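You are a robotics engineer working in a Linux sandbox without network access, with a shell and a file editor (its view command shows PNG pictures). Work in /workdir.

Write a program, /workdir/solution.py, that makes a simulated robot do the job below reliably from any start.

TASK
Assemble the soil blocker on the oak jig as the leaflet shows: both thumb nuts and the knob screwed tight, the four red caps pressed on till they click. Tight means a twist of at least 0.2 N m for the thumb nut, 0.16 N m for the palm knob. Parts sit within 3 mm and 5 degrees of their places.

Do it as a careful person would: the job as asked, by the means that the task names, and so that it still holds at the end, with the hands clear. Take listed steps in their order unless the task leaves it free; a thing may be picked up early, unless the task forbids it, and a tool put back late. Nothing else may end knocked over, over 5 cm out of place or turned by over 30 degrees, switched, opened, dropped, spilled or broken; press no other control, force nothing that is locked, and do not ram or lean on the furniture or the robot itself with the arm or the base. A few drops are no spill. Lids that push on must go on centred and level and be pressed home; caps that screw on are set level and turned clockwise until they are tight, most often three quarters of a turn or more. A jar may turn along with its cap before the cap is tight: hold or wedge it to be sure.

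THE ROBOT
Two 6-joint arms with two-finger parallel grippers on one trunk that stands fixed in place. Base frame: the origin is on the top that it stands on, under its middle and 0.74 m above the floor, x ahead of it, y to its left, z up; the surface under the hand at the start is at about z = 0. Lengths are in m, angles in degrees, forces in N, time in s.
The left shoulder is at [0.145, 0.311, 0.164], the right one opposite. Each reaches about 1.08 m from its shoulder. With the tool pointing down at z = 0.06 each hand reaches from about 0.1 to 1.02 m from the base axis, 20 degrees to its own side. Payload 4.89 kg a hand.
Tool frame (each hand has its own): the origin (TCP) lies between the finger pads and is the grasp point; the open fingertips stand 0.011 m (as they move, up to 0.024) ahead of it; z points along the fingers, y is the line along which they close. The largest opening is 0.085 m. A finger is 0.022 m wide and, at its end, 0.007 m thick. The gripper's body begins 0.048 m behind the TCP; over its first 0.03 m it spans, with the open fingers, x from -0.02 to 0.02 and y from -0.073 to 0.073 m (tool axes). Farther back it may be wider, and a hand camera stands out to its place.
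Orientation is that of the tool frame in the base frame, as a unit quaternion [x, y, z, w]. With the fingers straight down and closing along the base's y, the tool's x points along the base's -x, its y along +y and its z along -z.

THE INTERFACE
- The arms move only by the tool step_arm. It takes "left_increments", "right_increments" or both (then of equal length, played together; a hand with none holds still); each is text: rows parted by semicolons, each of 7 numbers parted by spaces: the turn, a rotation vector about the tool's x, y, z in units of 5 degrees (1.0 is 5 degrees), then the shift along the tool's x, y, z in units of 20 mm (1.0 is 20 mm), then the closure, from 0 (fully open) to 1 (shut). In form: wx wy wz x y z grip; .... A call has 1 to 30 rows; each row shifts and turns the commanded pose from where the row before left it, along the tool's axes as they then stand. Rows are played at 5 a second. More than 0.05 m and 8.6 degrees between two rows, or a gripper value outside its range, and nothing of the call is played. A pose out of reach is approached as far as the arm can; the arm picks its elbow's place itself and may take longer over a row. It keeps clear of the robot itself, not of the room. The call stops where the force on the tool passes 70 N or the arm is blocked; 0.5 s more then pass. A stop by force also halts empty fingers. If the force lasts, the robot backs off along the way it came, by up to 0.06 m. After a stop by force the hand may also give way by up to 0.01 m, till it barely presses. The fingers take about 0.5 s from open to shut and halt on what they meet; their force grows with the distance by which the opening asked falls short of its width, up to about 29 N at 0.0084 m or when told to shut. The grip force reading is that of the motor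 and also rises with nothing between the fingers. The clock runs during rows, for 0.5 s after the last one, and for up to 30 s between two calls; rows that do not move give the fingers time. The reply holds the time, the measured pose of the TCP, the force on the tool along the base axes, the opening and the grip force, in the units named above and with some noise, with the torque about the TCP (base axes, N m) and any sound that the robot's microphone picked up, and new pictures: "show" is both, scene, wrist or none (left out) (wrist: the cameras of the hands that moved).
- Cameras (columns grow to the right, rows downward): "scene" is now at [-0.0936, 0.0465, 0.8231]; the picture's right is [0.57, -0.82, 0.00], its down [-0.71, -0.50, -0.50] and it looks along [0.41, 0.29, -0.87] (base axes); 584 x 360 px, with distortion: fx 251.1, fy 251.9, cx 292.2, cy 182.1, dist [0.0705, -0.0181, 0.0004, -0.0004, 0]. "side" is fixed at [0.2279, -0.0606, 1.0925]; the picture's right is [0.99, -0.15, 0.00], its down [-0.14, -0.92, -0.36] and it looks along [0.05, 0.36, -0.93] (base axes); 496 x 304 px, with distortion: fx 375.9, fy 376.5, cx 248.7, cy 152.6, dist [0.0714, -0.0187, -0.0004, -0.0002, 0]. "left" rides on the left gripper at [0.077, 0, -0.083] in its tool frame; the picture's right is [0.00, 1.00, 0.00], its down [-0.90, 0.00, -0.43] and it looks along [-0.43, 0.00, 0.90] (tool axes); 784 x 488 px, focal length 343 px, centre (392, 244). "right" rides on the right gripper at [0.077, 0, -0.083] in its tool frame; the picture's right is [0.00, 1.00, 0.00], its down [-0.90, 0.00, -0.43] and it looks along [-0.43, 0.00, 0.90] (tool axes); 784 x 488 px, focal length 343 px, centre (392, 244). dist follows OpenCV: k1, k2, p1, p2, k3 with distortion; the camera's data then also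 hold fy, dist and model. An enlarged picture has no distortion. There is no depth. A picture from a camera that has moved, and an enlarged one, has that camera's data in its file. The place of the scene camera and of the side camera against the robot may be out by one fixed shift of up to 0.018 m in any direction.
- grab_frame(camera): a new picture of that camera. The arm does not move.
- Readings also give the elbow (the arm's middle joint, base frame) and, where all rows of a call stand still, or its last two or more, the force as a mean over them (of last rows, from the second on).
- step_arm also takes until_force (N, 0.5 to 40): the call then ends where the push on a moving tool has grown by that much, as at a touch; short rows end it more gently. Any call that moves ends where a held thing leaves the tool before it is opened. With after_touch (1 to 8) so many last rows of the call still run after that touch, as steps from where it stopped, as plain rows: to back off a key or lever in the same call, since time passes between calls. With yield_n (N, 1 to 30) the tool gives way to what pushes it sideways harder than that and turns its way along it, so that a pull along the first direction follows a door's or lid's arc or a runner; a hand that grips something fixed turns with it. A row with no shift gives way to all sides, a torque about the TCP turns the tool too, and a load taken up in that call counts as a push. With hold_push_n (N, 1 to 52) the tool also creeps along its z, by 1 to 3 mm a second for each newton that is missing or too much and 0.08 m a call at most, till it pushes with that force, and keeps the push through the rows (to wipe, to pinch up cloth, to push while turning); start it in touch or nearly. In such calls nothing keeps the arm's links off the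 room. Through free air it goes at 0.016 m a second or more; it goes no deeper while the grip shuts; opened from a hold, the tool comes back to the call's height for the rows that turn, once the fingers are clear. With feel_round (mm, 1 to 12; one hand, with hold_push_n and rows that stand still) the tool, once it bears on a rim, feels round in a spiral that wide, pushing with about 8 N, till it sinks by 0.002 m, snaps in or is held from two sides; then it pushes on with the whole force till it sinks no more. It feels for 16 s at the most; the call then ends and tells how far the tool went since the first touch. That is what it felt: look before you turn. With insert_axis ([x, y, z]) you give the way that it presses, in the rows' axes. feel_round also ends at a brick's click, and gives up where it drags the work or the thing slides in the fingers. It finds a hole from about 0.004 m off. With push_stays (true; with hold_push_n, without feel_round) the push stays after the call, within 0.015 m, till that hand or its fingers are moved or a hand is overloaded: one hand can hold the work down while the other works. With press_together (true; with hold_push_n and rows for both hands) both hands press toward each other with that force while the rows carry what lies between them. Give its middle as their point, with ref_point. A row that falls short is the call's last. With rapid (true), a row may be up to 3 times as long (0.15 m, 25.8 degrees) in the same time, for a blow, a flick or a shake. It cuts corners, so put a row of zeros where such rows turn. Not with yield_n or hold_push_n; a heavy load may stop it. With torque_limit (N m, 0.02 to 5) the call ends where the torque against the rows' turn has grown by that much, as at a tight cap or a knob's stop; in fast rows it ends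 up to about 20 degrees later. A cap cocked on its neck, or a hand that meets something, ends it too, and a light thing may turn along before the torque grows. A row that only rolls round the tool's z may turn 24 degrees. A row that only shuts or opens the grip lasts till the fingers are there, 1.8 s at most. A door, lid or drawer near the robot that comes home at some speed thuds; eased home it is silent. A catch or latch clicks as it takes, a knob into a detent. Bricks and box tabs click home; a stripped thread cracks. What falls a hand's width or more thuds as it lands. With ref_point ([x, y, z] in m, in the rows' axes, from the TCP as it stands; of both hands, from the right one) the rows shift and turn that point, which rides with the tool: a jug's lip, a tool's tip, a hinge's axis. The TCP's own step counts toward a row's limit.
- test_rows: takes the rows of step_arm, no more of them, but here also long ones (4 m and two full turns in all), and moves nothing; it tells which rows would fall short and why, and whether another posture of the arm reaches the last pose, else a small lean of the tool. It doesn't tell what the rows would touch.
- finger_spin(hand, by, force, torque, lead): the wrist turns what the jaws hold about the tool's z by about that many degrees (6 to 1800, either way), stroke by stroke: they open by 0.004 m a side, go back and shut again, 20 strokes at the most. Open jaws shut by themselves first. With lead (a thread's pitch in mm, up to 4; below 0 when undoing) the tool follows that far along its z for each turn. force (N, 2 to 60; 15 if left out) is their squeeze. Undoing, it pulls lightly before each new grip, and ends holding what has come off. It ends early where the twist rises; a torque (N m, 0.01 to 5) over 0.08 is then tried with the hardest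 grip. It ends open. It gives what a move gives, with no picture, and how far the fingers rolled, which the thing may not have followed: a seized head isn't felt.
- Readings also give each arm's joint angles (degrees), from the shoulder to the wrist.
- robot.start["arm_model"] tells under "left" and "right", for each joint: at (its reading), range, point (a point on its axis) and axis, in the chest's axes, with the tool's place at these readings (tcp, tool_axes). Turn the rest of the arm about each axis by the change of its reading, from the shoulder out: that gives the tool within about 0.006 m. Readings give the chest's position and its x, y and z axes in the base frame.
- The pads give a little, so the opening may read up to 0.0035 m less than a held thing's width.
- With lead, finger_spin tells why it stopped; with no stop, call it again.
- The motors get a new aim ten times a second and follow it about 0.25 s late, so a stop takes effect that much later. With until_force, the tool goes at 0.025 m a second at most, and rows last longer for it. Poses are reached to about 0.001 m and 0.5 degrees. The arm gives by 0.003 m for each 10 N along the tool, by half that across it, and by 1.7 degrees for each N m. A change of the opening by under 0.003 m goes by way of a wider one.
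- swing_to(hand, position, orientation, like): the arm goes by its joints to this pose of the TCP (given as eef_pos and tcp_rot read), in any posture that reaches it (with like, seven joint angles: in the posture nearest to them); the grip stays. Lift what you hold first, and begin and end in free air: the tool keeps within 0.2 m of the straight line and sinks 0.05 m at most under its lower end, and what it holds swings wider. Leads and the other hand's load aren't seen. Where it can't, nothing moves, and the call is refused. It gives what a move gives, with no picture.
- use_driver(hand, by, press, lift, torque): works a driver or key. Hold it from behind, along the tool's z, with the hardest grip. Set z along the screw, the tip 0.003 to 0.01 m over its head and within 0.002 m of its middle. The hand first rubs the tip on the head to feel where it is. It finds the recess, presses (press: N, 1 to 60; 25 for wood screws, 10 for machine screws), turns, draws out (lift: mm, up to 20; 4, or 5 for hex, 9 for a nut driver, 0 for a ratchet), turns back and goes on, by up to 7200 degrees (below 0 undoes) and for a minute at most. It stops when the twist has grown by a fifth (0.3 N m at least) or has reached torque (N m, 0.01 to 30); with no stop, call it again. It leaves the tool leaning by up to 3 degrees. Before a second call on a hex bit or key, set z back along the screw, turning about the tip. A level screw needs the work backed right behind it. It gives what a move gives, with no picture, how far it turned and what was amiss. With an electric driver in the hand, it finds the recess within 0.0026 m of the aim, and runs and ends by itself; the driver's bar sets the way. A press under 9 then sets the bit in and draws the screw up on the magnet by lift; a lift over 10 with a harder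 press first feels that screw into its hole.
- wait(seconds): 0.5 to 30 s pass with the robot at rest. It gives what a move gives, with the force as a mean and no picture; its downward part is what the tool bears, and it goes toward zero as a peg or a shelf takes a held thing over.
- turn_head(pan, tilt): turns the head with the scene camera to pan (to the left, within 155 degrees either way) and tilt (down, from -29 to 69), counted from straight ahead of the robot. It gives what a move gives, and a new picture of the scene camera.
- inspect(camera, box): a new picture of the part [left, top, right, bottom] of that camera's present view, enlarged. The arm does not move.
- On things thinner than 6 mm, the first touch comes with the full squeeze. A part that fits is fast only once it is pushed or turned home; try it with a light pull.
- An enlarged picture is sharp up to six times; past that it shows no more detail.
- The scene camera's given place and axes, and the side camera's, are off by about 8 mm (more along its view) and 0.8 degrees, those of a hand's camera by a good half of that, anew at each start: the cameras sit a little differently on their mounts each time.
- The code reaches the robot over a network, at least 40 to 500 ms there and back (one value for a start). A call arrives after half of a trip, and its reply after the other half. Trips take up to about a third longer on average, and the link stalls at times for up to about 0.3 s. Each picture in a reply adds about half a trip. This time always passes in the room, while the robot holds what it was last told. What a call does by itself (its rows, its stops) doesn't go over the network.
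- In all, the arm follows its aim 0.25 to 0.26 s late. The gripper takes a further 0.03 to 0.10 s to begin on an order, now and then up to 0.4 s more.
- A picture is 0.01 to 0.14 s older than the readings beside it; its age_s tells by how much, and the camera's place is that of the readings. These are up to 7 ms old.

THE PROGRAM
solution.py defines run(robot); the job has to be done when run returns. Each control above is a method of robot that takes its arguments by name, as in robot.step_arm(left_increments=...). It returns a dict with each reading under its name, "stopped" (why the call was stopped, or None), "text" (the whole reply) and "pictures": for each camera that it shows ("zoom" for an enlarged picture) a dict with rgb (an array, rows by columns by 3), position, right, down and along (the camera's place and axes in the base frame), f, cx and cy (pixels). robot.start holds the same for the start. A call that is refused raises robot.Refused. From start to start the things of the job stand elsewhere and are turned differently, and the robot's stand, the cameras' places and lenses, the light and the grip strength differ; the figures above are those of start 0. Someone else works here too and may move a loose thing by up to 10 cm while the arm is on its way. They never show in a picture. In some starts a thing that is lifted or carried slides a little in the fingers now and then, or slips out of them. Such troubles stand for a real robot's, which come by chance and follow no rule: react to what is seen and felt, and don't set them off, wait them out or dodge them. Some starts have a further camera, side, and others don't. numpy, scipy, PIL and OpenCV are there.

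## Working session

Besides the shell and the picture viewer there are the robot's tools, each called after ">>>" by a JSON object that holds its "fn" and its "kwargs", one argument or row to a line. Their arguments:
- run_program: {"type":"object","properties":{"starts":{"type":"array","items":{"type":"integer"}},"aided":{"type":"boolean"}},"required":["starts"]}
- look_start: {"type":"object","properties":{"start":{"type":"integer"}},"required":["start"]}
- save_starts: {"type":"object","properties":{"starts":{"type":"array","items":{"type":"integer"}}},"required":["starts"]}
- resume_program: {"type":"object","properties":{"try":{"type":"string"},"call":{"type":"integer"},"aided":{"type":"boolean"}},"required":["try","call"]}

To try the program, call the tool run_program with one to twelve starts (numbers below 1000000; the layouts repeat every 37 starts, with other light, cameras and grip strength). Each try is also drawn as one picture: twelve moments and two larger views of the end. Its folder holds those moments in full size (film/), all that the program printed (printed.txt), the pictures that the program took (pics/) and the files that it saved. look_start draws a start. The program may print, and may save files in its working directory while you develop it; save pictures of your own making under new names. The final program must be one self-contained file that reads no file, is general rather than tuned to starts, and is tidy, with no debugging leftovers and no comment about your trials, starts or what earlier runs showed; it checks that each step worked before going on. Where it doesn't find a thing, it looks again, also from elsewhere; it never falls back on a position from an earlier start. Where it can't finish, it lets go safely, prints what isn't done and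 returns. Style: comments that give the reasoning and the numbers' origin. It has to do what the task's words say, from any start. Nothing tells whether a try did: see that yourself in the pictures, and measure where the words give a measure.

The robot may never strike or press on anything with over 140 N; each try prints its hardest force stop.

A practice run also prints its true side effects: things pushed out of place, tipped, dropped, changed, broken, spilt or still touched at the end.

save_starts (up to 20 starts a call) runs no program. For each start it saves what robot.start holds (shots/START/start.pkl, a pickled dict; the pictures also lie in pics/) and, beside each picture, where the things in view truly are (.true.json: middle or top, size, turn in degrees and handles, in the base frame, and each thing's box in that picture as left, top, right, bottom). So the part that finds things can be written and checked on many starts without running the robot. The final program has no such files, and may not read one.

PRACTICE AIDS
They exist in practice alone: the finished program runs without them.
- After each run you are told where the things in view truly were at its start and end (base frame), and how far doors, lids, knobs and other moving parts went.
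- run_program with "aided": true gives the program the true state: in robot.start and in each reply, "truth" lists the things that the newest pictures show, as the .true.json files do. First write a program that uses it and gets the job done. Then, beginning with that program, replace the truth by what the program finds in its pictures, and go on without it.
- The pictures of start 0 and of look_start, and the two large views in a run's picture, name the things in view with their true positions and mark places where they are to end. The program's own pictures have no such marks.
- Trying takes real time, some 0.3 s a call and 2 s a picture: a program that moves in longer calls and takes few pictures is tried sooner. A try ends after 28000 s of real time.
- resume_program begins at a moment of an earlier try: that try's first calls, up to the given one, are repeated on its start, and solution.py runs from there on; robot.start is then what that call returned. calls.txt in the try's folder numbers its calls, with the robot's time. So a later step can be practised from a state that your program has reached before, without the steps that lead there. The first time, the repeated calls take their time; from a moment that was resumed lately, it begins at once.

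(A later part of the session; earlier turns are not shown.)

```bash
cd /workdir; cat src/c_camera.py src/d_fit.py src/e_scan.py src/f_hand.py
```

```text
# ------------------------------------------------------------------ camera
# The hand camera in the tool frame, from the robot's data sheet.
CAMERA = Pose([0.0769, 0.0, -0.0827],
              np.array([[0, 1, 0], [-0.9025, 0, -0.4307], [-0.4307, 0, 0.9025]]).T)
PICTURE, FOCAL_LENGTH = np.array([784.0, 488.0]), 343.0


def mount_pose(mount):
    return Pose(mount[3:], Rot.from_rotvec(mount[:3]).as_matrix())


class View:
    """A hand-camera picture, with the mount's error taken out of its pose."""

    def __init__(self, picture, opening, mount):
        u, _, vt = np.linalg.svd(np.array([picture[k] for k in ("right", "down", "along")]).T)
        self.given = Pose(picture["position"], u @ vt)
        self.tool = self.given @ CAMERA.inv()
        self.fingers = fingers(round(opening, 3))
        self.set_mount(mount)
        self.f = picture["f"]
        self.c = np.array([picture["cx"], picture["cy"]]) - 0.5  # to array indices
        self.rgb = np.ascontiguousarray(picture["rgb"])
        # Log brightness makes an edge's strength independent of the lighting;
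        # the offset keeps the grain in dark places from counting as edges.
        self.levels = [np.log(self.rgb.astype(np.float32) + 12)]
        for _ in range(4):
            self.levels.append(cv2.pyrDown(self.levels[-1]))

    def set_mount(self, mount):
        pose = self.given @ mount_pose(mount)
        self.p, self.R = pose.p, pose.R

    def depth(self, points):
        return (points - self.p) @ self.R[:, 2]

    def project(self, points):
        d = (points - self.p) @ self.R
        return self.c + self.f * d[..., :2] / np.maximum(d[..., 2:], 1e-4)

    def ray(self, pixels):
        n = (pixels - self.c) / self.f
        return unit(np.concatenate([n, np.ones_like(n[..., :1])], -1) @ self.R.T)

    def inside(self, pixels, margin=4):
        rows, columns = self.rgb.shape[:2]
        u, v = pixels[..., 0], pixels[..., 1]
        return (u > margin) & (u < columns - 1 - margin) & (v > margin) & (v < rows - 1 - margin)

    def shows(self, points):
        """Which points are in the picture and not behind a finger."""
        local = self.tool.inv()
        seen = self.inside(self.project(points))
        for piece in self.fingers:
            seen &= ~piece.hides(local.carry(points), local.carry(self.p))
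        return seen

    def on_fingers(self, pixels):
        """Which of a 2-D array of pixels show the fingers."""
        mask = np.zeros(self.rgb.shape[:2], np.uint8)
        for piece in self.fingers:
            outline = self.project(self.tool.carry(piece.hull.points)).astype(np.int32)
            cv2.fillConvexPoly(mask, cv2.convexHull(outline), 1)
        q = np.clip(pixels, -10, 5000).astype(np.float32)
        return cv2.remap(mask, q[..., 0], q[..., 1], cv2.INTER_NEAREST) > 0

    def sample(self, pixels, level=0):
        """Log colour at a 2-D array of pixels; each level is twice as blurred."""
        q = np.clip(pixels / 2 ** level, -10, 5000).astype(np.float32)
        return cv2.remap(self.levels[level], q[..., 0], q[..., 1], cv2.INTER_LINEAR,
                         borderMode=cv2.BORDER_REPLICATE)


def calibrate_mount(views):
    """Find how the camera sits on the hand: (turn, shift) in its own axes.

    Rays to one speck of wood grain from two poses meet only if the mount is
    right, so their miss is minimised over all matched specks. Returns the
    mount and the places of the specks that agree with it.
    """
    sift = cv2.SIFT_create(nfeatures=2500, contrastThreshold=0.01, enable_precise_upscale=True)
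    specks = []
    for view in views:
        grey = cv2.cvtColor(view.rgb, cv2.COLOR_RGB2GRAY)
        mask = np.full(grey.shape, 255, np.uint8)
        mask[295:, :300] = mask[295:, 485:] = 0  # the open fingers
        keys, marks = sift.detectAndCompute(grey, mask)
        pixels = np.array([k.pt for k in keys])
        specks.append((unit(np.c_[(pixels - view.c) / view.f, np.ones(len(keys))]), marks))
    pairs = []
    for i, j in itertools.combinations(range(len(views)), 2):
        for a, b in cv2.BFMatcher().knnMatch(specks[i][1], specks[j][1], k=2):
            if a.distance < 0.75 * b.distance:
                pairs.append([i, j, *specks[i][0][a.queryIdx], *specks[j][0][a.trainIdx]])
    pairs = np.array(pairs)
    axes = np.array([v.given.R for v in views])
    places = np.array([v.given.p for v in views])

    def rays(mount, which, local):
        k = which.astype(int)
        turned = local @ Rot.from_rotvec(mount[:3]).as_matrix().T
        return places[k] + axes[k] @ mount[3:], np.einsum("nij,nj->ni", axes[k], turned)

    def meet(mount):
        p, a = rays(mount, pairs[:, 0], pairs[:, 2:5])
        q, b = rays(mount, pairs[:, 1], pairs[:, 5:8])
        n = np.cross(a, b)
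        sine = np.maximum(np.linalg.norm(n, axis=1), 1e-6)
        s, t = ((np.cross(q - p, d) * n).sum(1) / sine ** 2 for d in (b, a))
        miss = ((q - p) * n).sum(1) / sine / np.hypot(s, t) * views[0].f
        return miss, p + s[:, None] * a, sine

    # An uncorrected mount misses by under 15 px; the work lies near the bench.
    mount = np.zeros(6)
    miss, points, sine = meet(mount)
    pairs = pairs[(abs(miss) < 15) & (sine > 0.1) & (abs(points[:, 2] - 0.1) < 0.18)]
    for scale in (4.0, 1.5, 0.4):
        mount = least_squares(lambda m: meet(m)[0], mount, loss="cauchy", f_scale=scale,
                              x_scale=1e-3).x
    miss, points, _ = meet(mount)
    return mount, points[abs(miss) < 0.7]


# ----------------------------------------------------------------- fitting
def match_edges(shape, pose, view, reach, among):
    """Look across each of the shape's edges, up to `reach` (m), for it in the picture.

    Returns the edge points, the normals of the planes of sight through what
    was found, how clear each find is (0 for none) and the size of a pixel there.
    """
    points, along, outward, kind = shape.edges_from(pose.inv().carry(view.p))
    points, along, outward = pose.carry(points), along @ pose.R.T, outward @ pose.R.T
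    seen = view.shows(points)
    for thing in among:
        seen[seen] = ~thing.hides(points[seen], view.p)
    points, along, outward, kind = points[seen], along[seen], outward[seen], kind[seen]
    if not len(points):
        return points, points, np.zeros(0), np.zeros(0)
    pixel = view.depth(points) / view.f
    spots = view.project(points)
    tangent = unit(view.project(points + 1e-4 * along) - spots)
    normal = tangent[:, ::-1] * [-1, 1]
    normal *= np.sign(((view.project(points + 1e-4 * outward) - spots) * normal).sum(1))[:, None]
    # A wide search uses a blurred picture, where fine texture is gone.
    span = max(reach / np.median(pixel), 2.0)
    level = int(np.clip(np.log2(span / 3), 0, 4))
    step = 2 ** level / 2
    offsets = step * np.arange(-int(span / step) - 6, int(span / step) + 7)
    line = spots[:, None] + offsets[:, None] * normal[:, None]
    profile = sum(view.sample(line + k * step * tangent[:, None], level) for k in (-3, 0, 3)) / 3
    # Scaled so that a sharp step reads as its height in log colour.
    slope = gaussian_filter1d(profile, 2, axis=1, order=1) * 6
    contrast = np.sqrt((slope ** 2).mean(2)) if shape.tint is None else -slope @ shape.tint
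    width = max(2.0, 0.0006 / np.median(pixel) / step)  # a wall's top is 1.3 mm wide
    contrast[kind == RIDGE] = -3 * width ** 2 * gaussian_filter1d(
        profile[kind == RIDGE].mean(2), width, axis=1, order=2)
    peak = np.zeros(contrast.shape, bool)
    peak[:, 1:-1] = (contrast[:, 1:-1] >= contrast[:, :-2]) & (contrast[:, 1:-1] > contrast[:, 2:])
    appeal = np.sqrt(contrast.clip(0)) * peak * (abs(offsets) <= span) * np.exp(-(offsets / span) ** 2)
    rows, best = np.arange(len(points)), appeal.argmax(1).clip(1, len(offsets) - 2)
    a, b, c = (contrast[rows, best + k] for k in (-1, 0, 1))
    shift = offsets[best] + step * ((a - c) / np.minimum(2 * (a - 2 * b + c), -1e-9)).clip(-1, 1)
    found = spots + shift[:, None] * normal
    planes = unit(np.cross(view.ray(found), view.ray(found + tangent)))
    # Wood grain reaches a contrast of about 0.05, a part's edge 0.2 and more.
    clear = np.clip((b - 0.04) / 0.12, 0, 1) * (appeal[rows, best] > 0)
    return points, planes, clear, pixel


def fit(shape, pose, views, slack, reach=0.004, frame=None, among=()):
    """Move the shape until its edges lie on those in the pictures.

    `slack` is how far off the pose may be along and about the axes of `frame`
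    (mm, degrees; by default upright at the shape's middle). The things `among`
    may hide some of it. Returns the pose and its quality: the share of the
    edges in sight that the pictures confirm, or nan if it is out of sight.
    """
    middle = pose.at(*shape.middle)
    frame = frame or Pose(middle)
    among = [thing for thing in among if thing.gap(middle[None])[0] < shape.size / 2 + 0.06]
    freedom = np.kron(np.eye(2), frame.R) * np.r_[np.array(slack[:3]) * MM, np.radians(slack[3:])]
    start, amount = pose, np.zeros(6)
    reaches = [reach] * 2 + [r for r in (0.004, 0.002, 0.001, 0.001, 0.0006) if r <= reach]
    for reach in reaches:
        matches = [match_edges(shape, pose, view, reach, among) for view in views]
        eyes = np.vstack([np.tile(view.p, (len(m[0]), 1)) for view, m in zip(views, matches)])
        points, planes, clear, pixel = (np.concatenate(column) for column in zip(*matches))
        if len(points) < 12:
            return start, np.nan
        points = pose.inv().carry(points)
        noise = np.maximum(0.4 * pixel, max(0.0002, reach / 4))
        for _ in range(4):
            placed = pose.carry(points)
            miss = ((placed - eyes) * planes).sum(1)
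            pivot = frame.p + freedom[:3] @ amount
            slope = np.c_[planes, np.cross(placed - pivot, planes)] @ freedom
            # Neighbouring samples err alike, so all together count as 30.
            weight = clear / (noise ** 2 + miss ** 2) * 30 / len(points)
            amount -= np.linalg.solve(slope.T * weight @ slope + np.eye(6),
                                      slope.T @ (weight * miss) + amount)
            shift, turn = np.split(freedom @ amount, 2)
            pose = start.turned(frame.p, Rot.from_rotvec(turn).as_matrix()).shifted(shift)
    miss = ((pose.carry(points) - eyes) * planes).sum(1)
    return pose, float(np.mean(clear * (abs(miss) < np.maximum(pixel, 0.0004))))


# --------------------------------------------------------------- searching
def directions(vectors, shape):
    """Edge directions as complex numbers. Without a tint it is not known which
    side is brighter, so the angle is doubled to make opposite ones agree."""
    z = vectors[..., 0] + 1j * vectors[..., 1]
    return z if shape.tint is not None else z * z / np.maximum(abs(z), 1e-9)


def edge_map(shape, views, area, height, cell):
    """Edges in a level plane over `area`, averaged over the views.

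    Edges that really are at this height fall together; others smear out.
    """
    x, y = np.meshgrid(*(np.arange(low, high, cell, dtype=np.float32) for low, high in area),
                       indexing="ij")
    points = np.dstack([x, y, np.full_like(x, height)])
    total, count = np.zeros(x.shape, np.complex64), np.zeros(x.shape, np.float32)
    for view in views:
        pixels = view.project(points)
        seen = view.inside(pixels) & ~view.on_fingers(pixels)
        if not seen.any():
            continue
        blur = np.log2(cell * view.f / np.median(view.depth(points[seen])))
        colour = cv2.GaussianBlur(view.sample(pixels, int(np.clip(blur, 0, 4))), (0, 0), 0.7)
        signal = colour if shape.tint is None else -(colour @ shape.tint)[..., None]
        edges = 2.5 * directions(np.stack(np.gradient(signal, axis=(0, 1)), -1), shape).mean(-1)
        total += seen * edges * abs(edges) / (abs(edges) ** 2 + 0.12 ** 2)  # levels off at 1
        count += seen
    return points, total / np.maximum(count, 2)


def scan(shape, lie, views, area, keep):
    """The `keep` likeliest poses in `area`, for a part that lies like the pose
    `lie` but for a shift along the bench and a turn about the vertical."""
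    upright = lie.tilt < 1
    middle = lie.at(*shape.middle)
    height = lie.p[2] + shape.level if upright else middle[2]
    cell = np.clip(shape.size / 130, 0.001, 0.002)
    border = shape.size / 2 + 0.01
    points, edges = edge_map(shape, views, [(a - border, b + border) for a, b in area], height, cell)
    places, _, outward, _ = shape.edges_from(lie.inv().carry(middle + UP))
    places, outward = lie.carry(places) - middle * [1, 1, 0], outward @ lie.R.T
    near = abs(places[:, 2] - height) < (0.004 if upright else 0.015)
    places, outward = places[near], unit(outward[near, :2])
    half = int(np.linalg.norm(places[:, :2], axis=1).max() / cell) + 2
    period = np.radians(shape.period if upright else 360)
    channels = [cv2.GaussianBlur(part.astype(np.float32), (0, 0), 0.8) for part in (edges.real, edges.imag)]
    best, best_yaw = np.full(edges.shape, -1.0), np.zeros(edges.shape)
    # Steps of the turn that move the part's far end by a cell and a half.
    for yaw in np.arange(0, max(period, 1e-6), 1.5 / half):
        turn = spin(yaw)[:2, :2]
        stencil = np.zeros((2 * half + 1, 2 * half + 1), np.complex64)
        cells = np.round(places[:, :2] @ turn.T / cell).astype(int) + half
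        np.add.at(stencil, tuple(cells.T), directions(outward @ turn.T, shape) / len(cells))
        score = sum(cv2.filter2D(channel, -1, part.copy(), borderType=cv2.BORDER_CONSTANT)
                    for channel, part in zip(channels, (stencil.real, stencil.imag)))
        best_yaw[score > best] = yaw
        best = np.maximum(best, score)
    inner = int(border / cell)
    best[:inner] = best[-inner:] = best[:, :inner] = best[:, -inner:] = -1
    peaks = np.argwhere((best == cv2.dilate(best, np.ones((13, 13)))) & (best > 0.08))
    peaks = sorted(map(tuple, peaks), key=lambda k: -best[k])[:keep]
    centred = lie.shifted(-middle * [1, 1, 0])
    return [(best[k], Pose(points[k] * [1, 1, 0], spin(best_yaw[k])) @ centred) for k in peaks]


# -------------------------------------------------------------------- hand
class Dropped(Exception):
    """The held part has left the fingers."""


class Setback(Exception):
    """One try at a step failed; another may still work."""


class Hand:
    """The left hand: moves to poses, feels, and takes calibrated pictures."""

    def __init__(self, robot):
        self.robot = robot
        self.mount = np.zeros(6)
        self.bias = np.zeros(3)  # where the camera's data put the TCP, less its reading
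        self.load = None         # the held thing, with its pose in the tool frame
        self.clicked = False
        self.read(robot.start)
        self.aim = self.pose     # the commanded pose, which rows count from
        self.closure = 1 - min(self.width / FULL_OPEN, 1)

    def read(self, reply):
        self.pose = Pose(reply["left_eef_pos"] + self.bias,
                         Rot.from_quat(reply["left_tcp_rot"]).as_matrix())
        self.force = np.array(reply.get("left_mean force", reply["left_contact_force"]))
        self.moment = np.array(reply["left_moment"])
        self.width = float(np.clip(reply["left_width"], 0, FULL_OPEN))
        self.stopped = reply["stopped"]
        self.clicked |= any(line.startswith("heard") and ("snap" in line or "click" in line)
                            for line in reply["text"].splitlines())

    def rows(self, path):
        """The text for (pose, closure) points, and the poses that it commands."""
        rows, aims = [], [self.aim]
        for pose, closure in path:
            # The robot rounds rows to 0.01 degrees and 0.1 mm. Rounding
            # here lets each row make up what the one before it lost.
            step = aims[-1].inv() @ pose
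            turn = Rot.from_matrix(step.R).as_rotvec(degrees=True).round(2)
            shift = step.p.round(4)
            rows.append(" ".join(f"{v:.4f}" for v in (*turn / 5, *shift / 0.02, closure)))
            aims.append(aims[-1] @ Pose(shift, Rot.from_rotvec(turn, degrees=True).as_matrix()))
        return ";".join(rows), aims

    def play(self, path, still=0, **options):
        """Go through (pose, closure) points, one row each. False if stopped early."""
        path = list(path) + [path[-1]] * still
        while path:
            rows, aims = self.rows(path[:30])
            self.read(self.robot.step_arm(left_increments=rows, **options))
            self.aim = self.command_left(aims) if self.stopped else aims[-1]
            self.closure = path[:30][-1][1]
            path = [] if self.stopped else path[30:]
            if self.load and self.width < 0.003:
                self.load = None
                raise Dropped()
        return not self.stopped

    def command_left(self, poses):
        """A stop by torque leaves the command at the measured pose; any other
        leaves it on the path, as far as the tool got."""
        if "torque" in self.stopped:
            return self.pose
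        fine = [between(a, b, t) for a, b in zip(poses, poses[1:]) for t in np.linspace(0, 1, 21)]
        return min(fine, key=lambda q: np.linalg.norm(q.p - self.pose.p)
                   + 0.1 * np.linalg.norm(turn_between(q.R, self.pose.R)))

    def reaches(self, goal):
        """Whether the robot itself says that it can come down to this pose."""
        above = goal.shifted(0.06 * UP)
        poses = line(self.aim, above, step=1.0, turn=120.0)[1:-1] + [above, goal]
        rows, _ = self.rows([(pose, self.closure) for pose in poses])
        return "every row is in reach" in self.robot.test_rows(left_increments=rows)["text"]

    def move(self, goal, step=0.035):
        self.follow(line(self.aim, goal, step))

    def follow(self, poses):
        """Go through the poses in free air."""
        goal = poses[-1]
        self.play([(pose, self.closure) for pose in poses], still=1)
        # The joints stick by about 1 mm and 0.1 degrees; a larger gap means
        # that the command is no longer where it was thought to be.
        if (np.linalg.norm(self.pose.p - self.aim.p) > 0.003
                or np.linalg.norm(turn_between(self.pose.R, self.aim.R)) > 0.007):
            self.aim = self.pose
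        if (np.linalg.norm(self.pose.p - goal.p) > 0.01
                or np.linalg.norm(turn_between(self.pose.R, goal.R)) > 0.05):
            raise Setback(f"the hand did not get to its goal ({self.stopped or 'out of reach'})")

    def settle(self, goal, tip=(0, 0, 0), within=0.0003):
        """Move to the goal and nudge until a tool point is level-true to `within`.

        Each nudge lets the sticking joints come to rest anew.
        """
        self.move(goal, step=0.015)
        for _ in range(10):
            miss = goal.at(*tip) - self.pose.at(*tip)
            twist = turn_between(self.pose.R, goal.R)
            if np.hypot(*miss[:2]) < within and abs(twist[2]) < 0.0025:
                break
            axes = Rot.from_rotvec(0.6 * twist).as_matrix() @ self.aim.R
            place = self.aim.at(*tip) + 0.7 * miss - axes @ np.array(tip)
            if np.linalg.norm(place - goal.p) > 0.004:
                break  # something holds the hand; it is not to be forced
            self.play([(Pose(place, axes), self.closure)])

    def feel(self, way, force, step=0.003):
        """Shift by `way` until the push grows by `force`. True if it did."""
        count = max(1, int(np.ceil(np.linalg.norm(way) / step)))
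        poses = [self.aim.shifted(way * (k + 1) / count) for k in range(count)]
        return not self.play([(pose, self.closure) for pose in poses], until_force=force)

    def lower_to(self, height, force, step=0.003):
        """Go straight down till the TCP is at this height or the push grows by `force`."""
        return self.feel(UP * (height - self.pose.p[2]), force, step)

    def open_to(self, width):
        self.load = None
        self.play([(self.aim, 1 - width / FULL_OPEN)])

    def shut(self):
        self.play([(self.aim, 1.0)], still=1)

    def look(self):
        picture = self.robot.grab_frame(camera="left")["pictures"]["left"]
        return View(picture, self.width, self.mount)

    def look_at(self, points):
        """An enlarged picture of these points, with 12 mm of room round them."""
        seen = (self.pose @ CAMERA @ mount_pose(self.mount)).inv().carry(points)
        depth = np.maximum(seen[:, 2:], 0.05)
        low, high = (PICTURE / 2 + FOCAL_LENGTH * (seen[:, :2] + room) / depth for room in (-0.012, 0.012))
        low, high = low.min(0).clip(0, PICTURE), high.max(0).clip(0, PICTURE)
        half = PICTURE / 2 * np.clip(((high - low) / PICTURE).max(), 1 / 6, 1)  # sharp up to 6 times
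        if half[0] > 0.45 * PICTURE[0]:
            return self.look()
        middle = np.clip((low + high) / 2, half, PICTURE - half)
        box = [int(v) for v in (*(middle - half), *(middle + half))]
        return View(self.robot.inspect(camera="left", box=box)["pictures"]["zoom"], self.width, self.mount)
```

```bash
cd /workdir; cat src/g_parts.py src/h_plan.py
```

```text
# ------------------------------------------------------------------- parts
@dataclass(eq=False)
class Part:
    """How a kind of part is handled. Heights are of its foot over the bench, in m."""
    shape: Shape
    count: int
    rest: float               # on its stand
    gates: tuple              # where it meets the tips or the rim that it has to pass
    seat: float               # in the finished blocker
    width: float              # between the pads
    opening: float            # of the fingers, to go round it
    release: float            # of the fingers, to leave it among the rods
    spots: tuple              # where the pads may hold it, best first
    sink: float               # how far the pads reach below that spot
    lean: float               # of the tool against its axis, by choice
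    lies: tuple = ()          # tilts at which it can also come to rest (degrees)
    reversible: bool = False  # the same upside down
    thread: float = 0.0       # how far it screws down from where it first rests
    pitch: float = 0.0
    tight: float = 0.0        # the twist that the task asks for (N m)


RIM, STUD_TIP, ROD_TOP = 0.095, 0.125, 0.1995
# In the leaflet's order. A lean of 25 degrees has the camera looking straight
# down; 45 keeps the hand clear of the rod next to a nut. The guide bar is held
# off its middle so that the camera passes beyond the last rod.
PARTS = [
    Part(MOULD, 1, rest=0.0, gates=(0.066,), seat=0.020, width=0.054, opening=0.085, release=0.075,
         spots=((0, 0, 0.064),), sink=0.011, lean=10),
    Part(EJECTOR, 4, rest=0.006, gates=(RIM - 0.010,), seat=0.058, width=0.008, opening=0.036, release=0.026,
         spots=((0, 0, 0.123), (0, 0, 0.075)), sink=0.014, lean=25, lies=(98.7,)),
    Part(GUIDE_BAR, 1, rest=0.014, gates=(ROD_TOP, STUD_TIP), seat=0.105, width=0.024, opening=0.034,
         release=0.032, spots=((-PITCH * MM, 0, 0.005),), sink=0.0035, lean=0, reversible=True),
    Part(NUT, 2, rest=0.008, gates=(STUD_TIP,), seat=0.115, width=0.025, opening=0.04, release=0.033,
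         spots=((0, 0, 0.007),), sink=0.005, lean=45, lies=(90,), reversible=True,
         thread=0.006, pitch=0.001, tight=0.2),
    Part(SPRING, 4, rest=0.008, gates=(ROD_TOP,), seat=0.115, width=0.0143, opening=0.03, release=0.026,
         spots=((0, 0, 0.05),), sink=0.014, lean=25, lies=(90,), reversible=True),
    Part(PRESS_BAR, 1, rest=0.014, gates=(ROD_TOP,), seat=0.180, width=0.024, opening=0.034, release=0.034,
         spots=((0, 0, 0.005),), sink=0.0035, lean=10),
    Part(CAP, 4, rest=0.008, gates=(ROD_TOP,), seat=0.191, width=0.0157, opening=0.03, release=0.023,
         spots=((0, 0, 0.007),), sink=0.0045, lean=25, lies=(90, 180)),
    Part(KNOB, 1, rest=0.0, gates=(0.202,), seat=0.190, width=0.0415, opening=0.06, release=0.052,
         spots=((0, 0, 0.036),), sink=0.009, lean=25, lies=(73, 90, 180),
         thread=0.0077, pitch=0.00125, tight=0.16),
]


def lying(shape, tilt, floor):
    """The shape's pose when it rests on a level floor at this tilt."""
    pose = Pose([0, 0, 0], Rot.from_euler("x", tilt, degrees=True).as_matrix())
    return pose.at_height(floor - pose.carry(shape.corners)[:, 2].min())


def twins(shape, pose, step=15, reversible=False):
    """The poses in which the shape is the same as at `pose`."""
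    over = Pose(2 * shape.middle * UP, np.diag([1, -1, -1]))
    for pose in [pose, pose @ over][:1 + reversible]:
        first = 0.0
        if not shape.period:  # count from where its y is level, or along the base's y
            first = np.arctan2(pose.R[2, 1], pose.R[2, 0]) if 10 < pose.tilt < 170 else -pose.yaw
        for turn in np.radians(np.arange(0, 360, shape.period or step)):
            yield pose @ Pose([0, 0, 0], spin(first + turn))


# ---------------------------------------------------------------- planning
ARM_BASE = np.array([0.06, 0.42, 0.164])  # where the first two joints' axes meet
WALL = 0.74                               # behind the bench
# The leaflet's easel leans on the wall at the back right of the work.
EASEL = Solid(np.r_[block(205, 440, 0, 0, 637, -35), block(90, 440, 290, 290, 695, -35)]).skin(0.015)


def wrist_joints(tool, spare=0.0):
    """Middles of the wrist's housings, or None where the arm is within `spare`
    degrees of a place where it is not to go.

    The lengths are those of robot.start["arm_model"].
    """
    wrist = tool.at(0, 0, -0.242)
    x, y, _ = wrist - ARM_BASE
    heading = np.arctan2(y, x) + np.arcsin(0.134 / max(np.hypot(x, y), 0.134))
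    left = spin(heading)[:, 1]
    across = np.cross(tool.R[:, 2], left)
    link = unit(across)
    roll = np.arctan2(np.cross(link, tool.R[:, 0]) @ tool.R[:, 2], -link @ tool.R[:, 0])
    joints = np.array([wrist, wrist - 0.1 * link, wrist - 0.1 * link + 0.127 * left])
    # Past a heading of 51 degrees the shoulder's housing meets the blocker.
    # The last joint ends at 175 degrees, the arm at 0.82 m, and the wrist
    # loses a freedom where the tool points across the arm.
    arc = np.radians(spare) * 0.4
    allowed = (np.degrees(heading) < 48.5 - spare and np.degrees(abs(roll)) < 170 - spare
               and np.linalg.norm(across) > np.sin(np.radians(20 + spare))
               and np.linalg.norm(joints[2] - ARM_BASE) < 0.8 - arc and joints[:, 0].max() < WALL - 0.065 - arc)
    return joints if allowed else None


class Room:
    """What the hand has to stay clear of, as points on its surfaces."""

    def __init__(self, things):
        self.points = np.vstack([EASEL] + [thing.pose.carry(thing.shape.skin) for thing in things])

    def lift(self, tool, opening, margin, floor, load=None):
        """How far the hand must rise from `tool` to be over the floor, and by
        `margin` over or beside all else. Where it need not, it can come
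        straight down to that pose."""
        joints = wrist_joints(tool)
        if joints is None:
            return np.inf
        reach = np.maximum((0.06 + margin) ** 2 - cdist(self.points[:, :2], joints[:, :2], "sqeuclidean"), 0)
        needs = [floor + 0.06 - joints[:, 2].min(),
                 (self.points[:, 2:] + np.sqrt(reach) - joints[:, 2])[reach > 0].max(initial=-1)]
        pieces = [(tool, piece) for piece in fingers(round(opening, 3)) + HAND_BODY]
        pieces += [(tool @ load.pose, piece) for piece in load.shape.solids] if load else []
        for pose, piece in pieces:
            corners = pose.carry(piece.hull.points)
            low, high = corners.min(0) - margin, corners.max(0) + margin
            near = self.points[((self.points[:, :2] > low[:2]) & (self.points[:, :2] < high[:2])).all(1)]
            enters, leaves = piece.cut(pose.inv().carry(near), pose.R[2], margin)
            needs += [floor - corners[:, 2].min(), -enters[enters < leaves].min(initial=1)]
        return max(needs)

    def squeeze(self, tool, opening, floor):
        """The cost of the nearness of things to the hand; infinite under 1 mm."""
        if wrist_joints(tool, spare=2) is None or self.lift(tool, opening, 0.001, floor) > 0:
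            return np.inf
        return next((cost for margin, cost in ((0.005, 0), (0.003, 4))
                     if self.lift(tool, opening, margin, floor) <= 0), 12)

    def route(self, stops, opening, floor, load):
        """Tool poses through the stops and over all things between; None if the arm can't."""
        poses = stops[:1] + [pose for a, b in zip(stops, stops[1:])
                             for pose in line(a, b.at_height(a.p[2]), step=0.025)]
        needs = np.array([pose.p[2] + self.lift(pose, opening, 0.015, floor, load) for pose in poses])
        if needs.max() > 0.5:
            return None
        # A part is carried no higher than it has to be, climbing 30 mm a row.
        needs = np.maximum(needs, min(stops[0].p[2], stops[-1].p[2]))
        apart = abs(np.subtract.outer(*[np.arange(len(poses))] * 2))
        heights = (needs - 0.03 * np.maximum(apart - 1, 0)).max(1)
        poses = [pose.at_height(z) for pose, z in zip(poses, heights)]
        return line(stops[0], poses[0], step=0.025) + poses[1:] + line(poses[-1], stops[-1], step=0.025)


def grip_pose(spot, axes, width, sink):
    """Tool pose with `spot` between the pads, whose lowest corner is `sink` below it."""
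    downward = unit(-axes[2] * [1, 0, 1])  # in the plane of the pads
    # At a lean the pads' corner goes under the spot; they are 22 mm wide.
    across = 0.011 * np.clip(2 * downward[0], -1, 1)
    sink -= (0.011 - abs(across)) * abs(downward[0])
    return Pose(spot + axes @ (sink * downward - [across, 0, fingertip(width)]), axes)


@dataclass
class Grip:
    tool: Pose  # where the hand shuts
    held: Pose  # the part in the tool frame, once the pads have squared it up
    spot: tuple
    lean: float


def cheapest(options, extra, possible):
    """Of (cost, option) pairs the best possible one, with its cost. The added
    cost extra(option) is slow to work out, so it is asked only where it matters."""
    best, least = None, np.inf
    for cost, option in sorted(options, key=lambda pair: pair[0]):
        if cost >= least:
            break
        cost += extra(option)
        if cost < least and possible(option):
            best, least = option, cost
    return best, least


def awkwardness(axes, most_lean=62):
    """The cost of a tool's attitude. Past these leans its camera or its body
    is lower than the fingertips."""
    yaw, roll, lean = angles(axes)
    if abs(roll) > 32 or not -48 < lean < most_lean:
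        return np.inf
    return 0.1 * abs(yaw) + abs(roll) + 0.5 * max(abs(lean) - 45, 0)


def choose_seat(part, held, seats, things, floor, reaches):
    """The best of the seats and their twins for a part held like this, and its cost."""
    room = Room(things)
    options = [(awkwardness(twin.R @ held.R.T, most_lean=95), twin)
               for seat in seats for twin in twins(part.shape, seat, step=10)]
    return cheapest(options, lambda seat: room.squeeze(seat @ held.inv(), part.release, floor),
                    lambda seat: reaches(seat @ held.inv()))


def choose_grip(part, thing, seats, things, bench, reaches):
    """The best way to take hold of the thing from which it can go to one of the seats."""
    floor = thing.corners[:, 2].min()
    others = [other for other in things if other is not thing]
    room, options, onward = Room(things), [], {}
    leans = {part.lean, *range(-135, 136, 15)}
    # A bar that lies close by the mould needs the knuckles rolled away from it.
    rolls = (0, 6, -6, 12, -12) if part.shape.period == 180 else (0,)
    for twin in twins(part.shape, thing.pose, reversible=part.reversible):
        for (rank, spot), lean, roll in itertools.product(enumerate(part.spots), leans, rolls):
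            axes, point = twin.R @ down(0, lean), twin.at(*spot)
            turn = Rot.from_rotvec(np.radians(roll) * twin.R[:, 0]).as_matrix()
            cost = awkwardness(turn @ axes) + 0.5 * abs(lean - part.lean) + 15 * rank
            if cost < np.inf:
                # The fingertips stay 1.5 mm over what the thing rests on.
                dip = abs((turn @ axes)[2, 1]) * (part.opening / 2 + 0.008)
                tool = grip_pose(point, axes, part.width, min(part.sink, point[2] - floor - 0.0015 - dip))
                options.append((cost, Grip(tool.turned(point, turn), tool.inv() @ twin, spot, lean)))

    def trouble(grip):
        kind = grip.spot, grip.lean
        if kind in onward and onward[kind][0] is None:
            return np.inf
        cost = room.squeeze(grip.tool, part.opening, floor)
        if cost < np.inf and kind not in onward:
            onward[kind] = choose_seat(part, grip.held, seats, others, bench, reaches)
        if cost == np.inf or onward[kind][0] is None:
            return np.inf
        seat, later = onward[kind]
        return cost + later + 0.04 * abs(angles(seat.R @ grip.held.R.T) - angles(grip.tool.R))[0]

    return cheapest(options, trouble, lambda grip: reaches(grip.tool))[0]


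def vantage(point, distance, yaw, lean):
    """Tool pose that has the point just above the picture's middle, clear of the fingers."""
    axes = down(yaw, lean)
    return Pose(point - axes @ CAMERA.at(0, -0.05 * distance, distance), axes)
```

```bash
cd /workdir; cat src/i_job.py
```

```text
# --------------------------------------------------------------------- job
BENCH = [(0.03, 0.72), (-0.15, 0.72)]  # the part of it that is searched: x, y
# TCP place, yaw and lean. They cover the bench, from angles that differ enough
# to calibrate the camera's mount, with the fingertips over the ejectors' rods.
SURVEY = [((0.56, 0.50, 0.24), 0, 25), ((0.38, 0.47, 0.22), 0, 15), ((0.40, 0.44, 0.24), 80, 0),
          ((0.40, 0.42, 0.24), 165, -10), ((0.46, 0.27, 0.26), 90, 15), ((0.52, 0.24, 0.26), 0, 25),
          ((0.28, 0.15, 0.20), 0, 10), ((0.30, 0.17, 0.22), -90, 10), ((0.40, 0.36, 0.24), -90, 5)]
# Yaw and lean for looks at one place from several sides, best first.
SIDES = [(0, 25), (-80, 0), (80, 0), (0, 0), (-80, 45), (60, 45), (0, 50), (-40, 25), (40, 25)]
MIDWAY = Pose([0.42, 0.28, 0.3], down(0))  # where the wrist is free to turn either way
HEADROOM = 0.055  # kept over the bench on the way; the parts' stands and pegs are lower
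SEEN = 0.55       # a true fit has a quality of 0.7 and more, a chance one about 0.4
NUDGES = [(0, 0), (0, 0), (1, 0), (-1, 0), (0, 1), (0, -1), (1.5, 1.5), (-1.5, -1.5), (1.5, -1.5), (-1.5, 1.5)]


class Job:
    def __init__(self, robot):
        self.robot, self.hand = robot, Hand(robot)
        self.bench, self.jig = 0.0, None
        self.loose = {part: [] for part in PARTS}
        self.fitted = {part: [] for part in PARTS}
        self.done = {part: 0 for part in PARTS}
        self.spare = None      # a free place on the bench
        self.last_seen = None  # where a part was when it went missing

    def things(self, but=None):
        known = itertools.chain([self.jig], *self.fitted.values(), *self.loose.values())
        return [thing for thing in known if thing and thing is not but]

    # ---- going about

    def travel(self, goal):
        hand, room = self.hand, Room(self.things())
        for stops in ([hand.aim, goal], [hand.aim, MIDWAY, goal]):
            poses = room.route(stops, hand.width, self.bench + HEADROOM, hand.load)
            if poses:
                return hand.follow(poses)
        raise Setback("there is no clear way for the arm")

    def stand_to_look(self, pose):
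        """Go to the pose, or as far over it as things require. False if the arm can't."""
        rise = Room(self.things()).lift(pose, self.hand.width, 0.015, self.bench + HEADROOM)
        if rise > 0.15 or wrist_joints(pose, spare=2) is None or not self.hand.reaches(pose.shifted(max(rise, 0) * UP)):
            return False
        self.travel(pose.shifted(max(rise, 0) * UP))
        return True

    def looks_at(self, point, distance, count, take):
        """Pictures of a place from `count` sides, each made by take()."""
        views = []
        for side in SIDES:
            if len(views) < count and self.stand_to_look(vantage(point, distance, *side)):
                views.append(take())
        return views

    # ---- finding things

    def survey(self):
        """Calibrate the camera, and find the bench's height, the jig and the parts."""
        hand, views, offsets = self.hand, [], []
        # The right arm cannot reach the jig; it moves 0.29 m out of the left one's way.
        self.robot.step_arm(right_increments=";".join(["0 0 0 0.5 -2 0 0"] * 7))
        for place, yaw, lean in SURVEY:
            hand.move(Pose(place, down(yaw, lean)))
            views.append(hand.look())
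            offsets.append(views[-1].tool.p - hand.pose.p)
        hand.mount, specks = calibrate_mount(views)
        hand.bias = np.mean(offsets, axis=0)
        hand.aim, hand.pose = hand.aim.shifted(hand.bias), hand.pose.shifted(hand.bias)
        for view in views:
            view.set_mount(hand.mount)
        # The bench is the level that most specks lie on.
        heights = specks[:, 2]
        level = max(heights, key=lambda z: (abs(heights - z) < 0.001).sum())
        self.bench = np.median(heights[abs(heights - level) < 0.002])
        for more in ([], *SIDES[1:3]):
            if more and self.stand_to_look(vantage(np.array([0.3, 0.4, 0]), 0.4, *more)):
                views.append(hand.look())
            found = self.spot(JIG, [lying(JIG, 0, self.bench)], views, BENCH, 1, level=True)
            if found:
                break
        else:
            raise Setback("the jig was not found")
        self.jig = found[0]
        self.jig.pose = Pose([*self.jig.pose.p[:2], self.bench],
                             spin(np.pi / 2 + wrap(self.jig.pose.yaw - np.pi / 2, np.pi)))
        self.take_stock(views, BENCH)

    def spot(self, shape, lies, views, area, count, level):
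        """Up to `count` things of this shape in the views, where no known thing is."""
        slack = (4, 4, 3, 0, 0, 4) if level else (4, 4, 5, 5, 5, 5)
        known, found = self.things(), []

        def free(thing):
            skin = thing.pose.carry(shape.skin)
            return all((other.gap(skin) < 0.001).mean() < 0.3 for other in known + found)

        guesses = [pose for lie in lies for _, pose in scan(shape, lie, views, area, count + 9)
                   if free(Thing(shape, pose))]
        fits = [fit(shape, pose, views, slack, among=known) for pose in guesses]
        for pose, _ in sorted((f for f in fits if f[1] > SEEN), key=lambda f: -f[1]):
            if len(found) < count and free(Thing(shape, pose)):
                found.append(Thing(shape, pose))
        return found

    def missing(self, part):
        return part.count - len(self.fitted[part]) - len(self.loose[part])

    def take_stock(self, views, area):
        """Forget the parts that have gone, and look for the missing ones on their stands."""
        for things in self.loose.values():
            things[:] = [thing for thing in things if not fit(
                thing.shape, thing.pose, views, (2, 2, 2, 1, 1, 2), among=self.things(but=thing))[1] < SEEN]
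        for part in PARTS:
            if self.missing(part):
                lie = lying(part.shape, 0, self.bench + part.rest)
                self.loose[part] += self.spot(part.shape, [lie], views, area, self.missing(part), level=True)

    def examine(self, thing):
        """Fix all six freedoms of the thing's pose from close by. False if it is not there."""
        views = self.looks_at(thing.middle, 0.16 + thing.shape.size / 3, 3,
                              lambda: self.hand.look_at(thing.corners))
        thing.pose, quality = fit(thing.shape, thing.pose, views, (5, 5, 5, 8, 8, 8),
                                  among=self.things(but=thing)) if views else (thing.pose, 0)
        return quality > SEEN

    def search(self, part):
        """Look for a missing part: round where it was last, then over the whole bench."""
        hand, shape, views = self.hand, part.shape, []
        for wide in (False, True):
            if wide:
                area = BENCH
                views += [hand.look() for place, yaw, lean in SURVEY
                          if self.stand_to_look(Pose(place, down(yaw, lean)))]
            elif self.last_seen is None:
                continue
            else:
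                area = [(max(low, at - 0.17), min(high, at + 0.17))
                        for at, (low, high) in zip(self.last_seen, BENCH)]
                views += self.looks_at(np.r_[np.mean(area, axis=1), self.bench], 0.33, 4, hand.look)
            before = list(self.loose[part])
            self.take_stock(views, area)
            # It may have come to rest on the bench, a stand or the jig's base.
            lies = [lying(shape, tilt, self.bench + floor)
                    for tilt in (0, *part.lies) for floor in (0, 0.007, 0.014, 0.02)]
            found = [thing for thing in self.loose[part] if thing not in before]
            for thing in found or self.spot(shape, lies, views, area, 3, level=False):
                self.loose[part] = [thing] + [other for other in self.loose[part] if other is not thing]
                if self.examine(thing):
                    return
                self.loose[part].remove(thing)

    # ---- taking hold

    def take(self, part, seat):
        """Pick up a loose part so that it can go to the seat. One that lies
        the wrong way up for that is first turned over on the bench."""
        for _ in range(5):
            if not self.loose[part] or self.last_seen is not None:
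                self.search(part)
                self.last_seen = None
            if not self.loose[part]:
                raise Setback("it was not found")
            thing = self.loose[part][0]
            for seats in ([seat], self.spare_seats(part, thing.pose.tilt - 20)):
                grip = choose_grip(part, thing, seats, self.things(), self.bench, self.hand.reaches)
                if grip:
                    break
            else:
                self.loose[part].append(self.loose[part].pop(0))
                raise Setback("it lies where the hand cannot take it")
            if self.close_in(part, thing, grip):
                self.pick(part, thing, grip)
                if seats == [seat]:
                    return grip
                self.set_down(part, seats)
        raise Setback("it could not be brought into the hand")

    def close_in(self, part, thing, grip):
        """Hover over the grip and look again. False if the grip has to be planned anew."""
        hand = self.hand
        hand.open_to(part.opening)
        self.travel(grip.tool.shifted(max(0.035, 0.35 * part.shape.size) * UP))
        pose, quality = fit(part.shape, thing.pose, [hand.look_at(thing.corners)],
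                            (4, 4, 0.5, 0.3, 0.3, 4), among=self.things(but=thing))
        if not quality > SEEN:
            self.lose(part, thing)
            return False
        change = pose @ thing.pose.inv()
        moved = np.linalg.norm(change.carry(thing.corners) - thing.corners, axis=1).max()
        thing.pose, grip.tool = pose, change @ grip.tool
        return moved < 0.002

    def lose(self, part, thing):
        self.loose[part].remove(thing)
        self.last_seen = thing.middle

    def pick(self, part, thing, grip):
        hand = self.hand
        hand.settle(grip.tool.shifted((part.sink + 0.014) * UP), within=0.001)
        hand.lower_to(grip.tool.p[2], force=5)
        if hand.pose.p[2] < grip.tool.p[2] + 0.002:
            hand.settle(grip.tool.at_height(hand.pose.p[2]), within=0.0005)
            hand.shut()
        # The pads give, so the opening reads up to 3.5 mm under the part's width.
        if not -0.0035 < hand.width - part.width < 0.002:
            hand.open_to(part.opening)
            hand.move(hand.aim.shifted(0.04 * UP), step=0.015)
            self.lose(part, thing)
            raise Setback("the fingers did not get round it")
        self.loose[part].remove(thing)
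        # The pads centre the part; along them it stays where it was.
        miss = hand.pose.R.T @ (grip.tool.at(*grip.held.at(*grip.spot)) - hand.pose.at(*grip.held.at(*grip.spot)))
        hand.load = Thing(part.shape, grip.held.shifted(miss * [1, 0, 1]))
        if part.shape is MOULD and self.spare is None:
            self.spare = thing.pose.p
        hand.move(hand.aim.shifted(0.03 * UP), step=0.012)

    def check_load(self, grip):
        """See how the part sits in the fingers now. Returns how far it had shifted."""
        hand, load = self.hand, self.hand.load
        before = load.corners
        view = hand.look_at(hand.pose.carry(before))

        def refit(slide, swing):
            # Between flat pads it can only slide along them and swing about their normal.
            pivot = load.pose.at(*grip.spot)
            held = load.pose.turned(pivot, Rot.from_euler("y", swing, degrees=True).as_matrix())
            pose = (view.tool @ held).shifted(-slide * UP)
            return fit(load.shape, pose, [view], (2, 0.3, 2, 0.5, 3, 2), frame=Pose(pose.at(*grip.spot), pose.R))

        pose, quality = refit(0, 0)
        if not quality > 0.75:
            tries = [refit(slide, swing) for slide in (0, 0.005, 0.01)
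                     for swing in (0, 4, -4, 9, -9, 16, -16, 25, -25)]
            pose, quality = max([(pose, quality + 0.1)] + tries, key=lambda f: np.nan_to_num(f[1]))
        if not quality > SEEN:
            raise Setback("it is not where it was in the fingers")
        load.pose = view.tool.inv() @ pose
        return np.linalg.norm(load.corners - before, axis=1).max()

    # ---- putting down

    def spare_seats(self, part, below=np.inf):
        """The ways to lay a part on the free place, at a tilt under `below`."""
        upright = () if part.shape in (EJECTOR, SPRING) else (0,)  # these would topple
        lies = [lying(part.shape, tilt, self.bench) for tilt in (*upright, *part.lies) if tilt < below]
        return [] if self.spare is None else [
            Pose(self.spare * [1, 1, 0], spin(yaw)) @ lie.shifted(-lie.at(*part.shape.middle) * [1, 1, 0])
            for lie in lies for yaw in np.radians(np.arange(0, 360, 30))]

    def set_down(self, part, seats):
        """Put the held part on the bench by touch and let go of it there."""
        hand = self.hand
        held = hand.load.pose
        seat, _ = choose_seat(part, held, seats, self.things(), self.bench, hand.reaches)
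        if seat:
            tool = seat @ held.inv()
        else:  # as it hangs
            tool = hand.aim if self.spare is None else hand.aim.shifted(self.spare - hand.aim.p)
            tool = tool.at_height(0).shifted(UP * (self.bench - tool.at_height(0).carry(hand.load.corners)[:, 2].min()))
        self.travel(tool.shifted(HEADROOM * UP))
        hand.lower_to(tool.p[2] - 0.005, force=3)
        self.last_seen = hand.pose.at(*hand.load.middle)
        self.leave(part)

    def leave(self, part):
        hand = self.hand
        hand.open_to(part.release)
        hand.move(hand.aim.shifted(0.03 * UP), step=0.012)

    def insert(self, part, grip, seat):
        """Carry the held part to its seat and lower it till it rests there."""
        hand = self.hand
        resting = seat.p[2] + part.thread
        gates = [self.bench + gate + 0.004 for gate in part.gates]
        self.check_load(grip)
        twin = None
        for nudge in NUDGES:
            while twin is None:
                twin, _ = choose_seat(part, hand.load.pose, [seat], self.things(), self.bench, hand.reaches)
                if twin is None:
                    raise Setback("it has turned in the fingers")
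                self.travel(twin.at_height(gates[0] + 0.014) @ hand.load.pose.inv())
                if self.check_load(grip) > 0.003:
                    twin = None
            held = hand.load.pose
            aim = twin.shifted(np.r_[nudge, 0] * MM)
            for gate, below in zip(gates, gates[1:] + [resting - 0.006]):
                hand.settle(aim.at_height(gate) @ held.inv(), tip=held.p)
                touched = hand.lower_to((aim.at_height(below) @ held.inv()).p[2], force=4)
                if touched:
                    break
            if touched and hand.pose.at(*held.p)[2] < resting + 0.002:
                return Thing(part.shape, (hand.pose @ held).at_height(resting))
            hand.move(hand.aim.shifted((gates[0] + 0.006 - hand.pose.at(*held.p)[2]) * UP), step=0.01)
            if self.check_load(grip) > 0.003:
                twin = None
        raise Setback("it does not go onto its seat")

    # ---- the assembly

    def measure(self, shape, pose, slack, but=None):
        """The pose of something on the jig, seen from above it; None if it is not there."""
        thing = Thing(shape, pose)
        over = vantage(self.jig.pose.at(0, 0, 0.12), 0.26, *SIDES[0])
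        for stand in [over] + [vantage(thing.middle, 0.2 + shape.size / 3, *side) for side in SIDES[:3]]:
            if np.linalg.norm(stand.p - self.hand.aim.p) < 0.001 or self.stand_to_look(stand):
                among = [] if shape is ROD else self.things(but)
                found, quality = fit(shape, pose, [self.hand.look_at(thing.corners)], slack, among=among)
                if quality > SEEN:
                    return found
        return None

    def remeasure(self, thing):
        """Follow a fitted part's play on the jig. False if it cannot be seen there."""
        level = Pose(thing.pose.p, spin(thing.pose.yaw))
        pose = self.measure(thing.shape, level, (2, 2, 0.3, 0, 0, 2), but=thing)
        thing.pose = pose.at_height(level.p[2]) if pose else level
        return pose is not None

    def rod(self, k):
        """Where the tip of the k-th rod is; the rods have 1 to 2 mm of play."""
        ejector = self.fitted[PARTS[1]][k]
        pose = self.measure(ROD, ejector.pose, (2, 2, 0.3, 0, 0, 0))
        if pose:
            ejector.pose = Pose([*pose.p[:2], ejector.pose.p[2]], ejector.pose.R)
        return ejector.pose.p

    def seat(self, part, k):
        """Where the k-th part of this kind belongs, measured on what it goes onto."""
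        shape, height = part.shape, self.bench + part.seat
        if shape is MOULD:
            return self.jig.pose.at_height(height)
        if shape in (SPRING, CAP):
            return Pose(self.rod(k)).at_height(height)
        if shape is PRESS_BAR:
            tips = np.array([self.rod(i) for i in range(4)])
            along = CELLS @ tips
            return Pose(tips.mean(0), spin(np.arctan2(along[1], along[0]))).at_height(height)
        base = self.fitted[PARTS[5 if shape is KNOB else 0]][0]
        self.remeasure(base)
        frame = Pose(base.pose.p, spin(self.jig.pose.yaw + wrap(base.pose.yaw - self.jig.pose.yaw, np.pi)))
        along = {EJECTOR: CELLS, NUT: (STUD, -STUD)}.get(shape, (0,))[k] * MM
        return Pose(frame.at(along, 0, 0), frame.R).at_height(height)

    def fit_part(self, part, k):
        """Bring the k-th part of this kind onto its seat and let go of it."""
        hand = self.hand
        seat = self.seat(part, k)
        grip = self.take(part, seat)
        hand.clicked = False
        thing = self.insert(part, grip, seat)
        if part.shape is CAP and not hand.clicked:
            hand.feel(-0.008 * UP, force=12, step=0.001)  # the fingers hold it up to 17 N
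        self.fitted[part].append(thing)
        self.leave(part)

    def press_home(self, cap):
        """Press on a cap with the shut fingertips till it clicks or is all the way down."""
        hand = self.hand
        hand.shut()
        top = cap.pose.at(0, 0, 0.015)
        tool = Pose(top + fingertip(0) * UP, down(0))
        tool = next((t for t in (grip_pose(top, down(yaw, lean), 0, 0) for lean in (0, 15, 30) for yaw in (-90, 0))
                     if wrist_joints(t) is not None), tool)
        self.travel(tool.shifted(0.02 * UP))
        hand.lower_to(tool.p[2] - 0.008, force=25, step=0.002)
        home = hand.clicked or hand.pose.p[2] < tool.p[2] + 0.0015
        hand.move(hand.aim.shifted(0.03 * UP), step=0.012)
        if not home:
            raise Setback("it does not click")

    def strokes(self, part, thing):
        """The first and last yaw of the widest turning stroke that the rods leave room for."""
        room = Room(self.things(but=thing))
        point = thing.pose.at_height(self.bench + part.seat).at(*part.spots[0])

        def tool(yaw):
            return grip_pose(point, down(yaw, part.lean), part.width, part.sink)

        for margin in (0.004, 0.002, 0.001):
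            free = {yaw for yaw in range(-120, 61, 2) if wrist_joints(tool(yaw), spare=2) is not None
                    and room.lift(tool(yaw), part.release, margin, 0) <= 0}
            # A little over whole twelfths of a turn, so the pads meet the nut's flats each time.
            for width in (122, 92, 62, 32):
                firsts = [yaw for yaw in sorted(free) if free >= set(range(yaw - width, yaw, 2))]
                for first in sorted(firsts, key=lambda yaw: abs(yaw - np.mean(firsts)))[::4]:
                    if self.hand.reaches(tool(first)) and self.hand.reaches(tool(first - width)):
                        return first, first - width
        raise Setback("there is no room to turn it")

    def tighten(self, part, thing):
        """Screw the part down stroke by stroke, till the wrist feels that it is tight."""
        hand = self.hand
        first, last = self.strokes(part, thing)
        centre, seat = thing.pose.p.copy(), self.bench + part.seat
        ajar = 1 - part.release / FULL_OPEN

        def tool(yaw):
            point = centre + part.spots[0] - part.pitch * (first - yaw) / 360 * UP
            return grip_pose(point, down(yaw, part.lean), part.width, part.sink)

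        def arc(start, end, step):
            return [tool(yaw) for yaw in np.linspace(start, end, int(np.ceil(abs(end - start) / step)) + 1)[1:]]

        hand.open_to(part.release)
        self.travel(tool(first).shifted(0.03 * UP))
        hand.settle(tool(first).shifted((part.sink + 0.012) * UP))
        hand.lower_to(tool(first).p[2], force=5)
        hand.settle(tool(first))
        drift = hand.aim.p - tool(first).p
        careful, peaks, tight = False, [], False
        for _ in range(int((part.thread / part.pitch + 4) * 360 / (first - last))):
            hand.shut()
            if abs(hand.width - part.width) > 0.004:
                break
            # Once the twist rises it is read every 4 degrees, as the pads may slip past a peak.
            turning = [(pose, 1.0) for pose in arc(first, last, 4 if careful else 7)]
            twists = []
            for piece in [[row] for row in turning] if careful else [turning]:
                free = hand.play(piece, still=2, torque_limit=1.4 * part.tight)
                twists.append(hand.moment[2] + np.cross(hand.pose.p - centre, hand.force)[2])
                if not free or twists[-1] > 1.55 * part.tight:
                    break
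            peaks.append(max(twists))
            # Half as much again as is asked, or well over it three times running.
            tight = careful and (peaks[-1] > 1.55 * part.tight or min(peaks[-3:]) > 1.2 * part.tight)
            if tight:
                break
            careful = careful or not free or peaks[-1] > 0.5 * part.tight
            yaw = angles(hand.aim.R)[0]
            # The stud's sideways push shows where the true axis is: the arm gives 0.15 mm a newton.
            centre += hand.force * [1, 1, 0] * 0.00005
            centre[2] = max(seat, centre[2] - part.pitch * (first - yaw) / 360)
            hand.play([(hand.aim, ajar)] + [(pose, ajar) for pose in arc(yaw, first, 8)])
        self.leave(part)
        thing.pose = Pose(centre, thing.pose.R)
        if not tight:
            raise Setback("it does not get tight")

    def step(self, part, k):
        """One part, from its stand to fast on the blocker."""
        hand, fitted = self.hand, self.fitted[part]
        if len(fitted) == k:
            self.fit_part(part, k)
        thing = fitted[k]
        if part.shape is EJECTOR:
            there = self.measure(ROD, thing.pose, (2, 2, 0.3, 0, 0, 0))
        else:
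            there = self.remeasure(thing)
        if not there:
            self.last_seen = fitted.pop().middle
            raise Setback("it is not on its seat")
        if part.thread:
            self.tighten(part, thing)
        if part.shape is CAP and not hand.clicked:
            self.press_home(thing)

    def assemble(self):
        self.survey()
        for part in PARTS:
            for k in range(part.count):
                for tries_left in reversed(range(6)):
                    try:
                        self.step(part, k)
                        break
                    except Dropped:
                        self.last_seen = self.hand.pose.p
                        print(f"{part.shape.name} {k + 1}: it slipped from the fingers")
                    except Setback as setback:
                        print(f"{part.shape.name} {k + 1}: {setback}")
                        if self.hand.load:
                            self.set_down(part, self.spare_seats(part))
                    if not tries_left:
                        return
                self.done[part] += 1


def run(robot):
    job = Job(robot)
    job.assemble()
    hand = job.hand
    hand.move(hand.aim.at_height(max(hand.aim.p[2], 0.34)))
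    for part in PARTS:
        if job.done[part] < part.count:
            print(f"not done: {part.count - job.done[part]} x {part.shape.name}")
```

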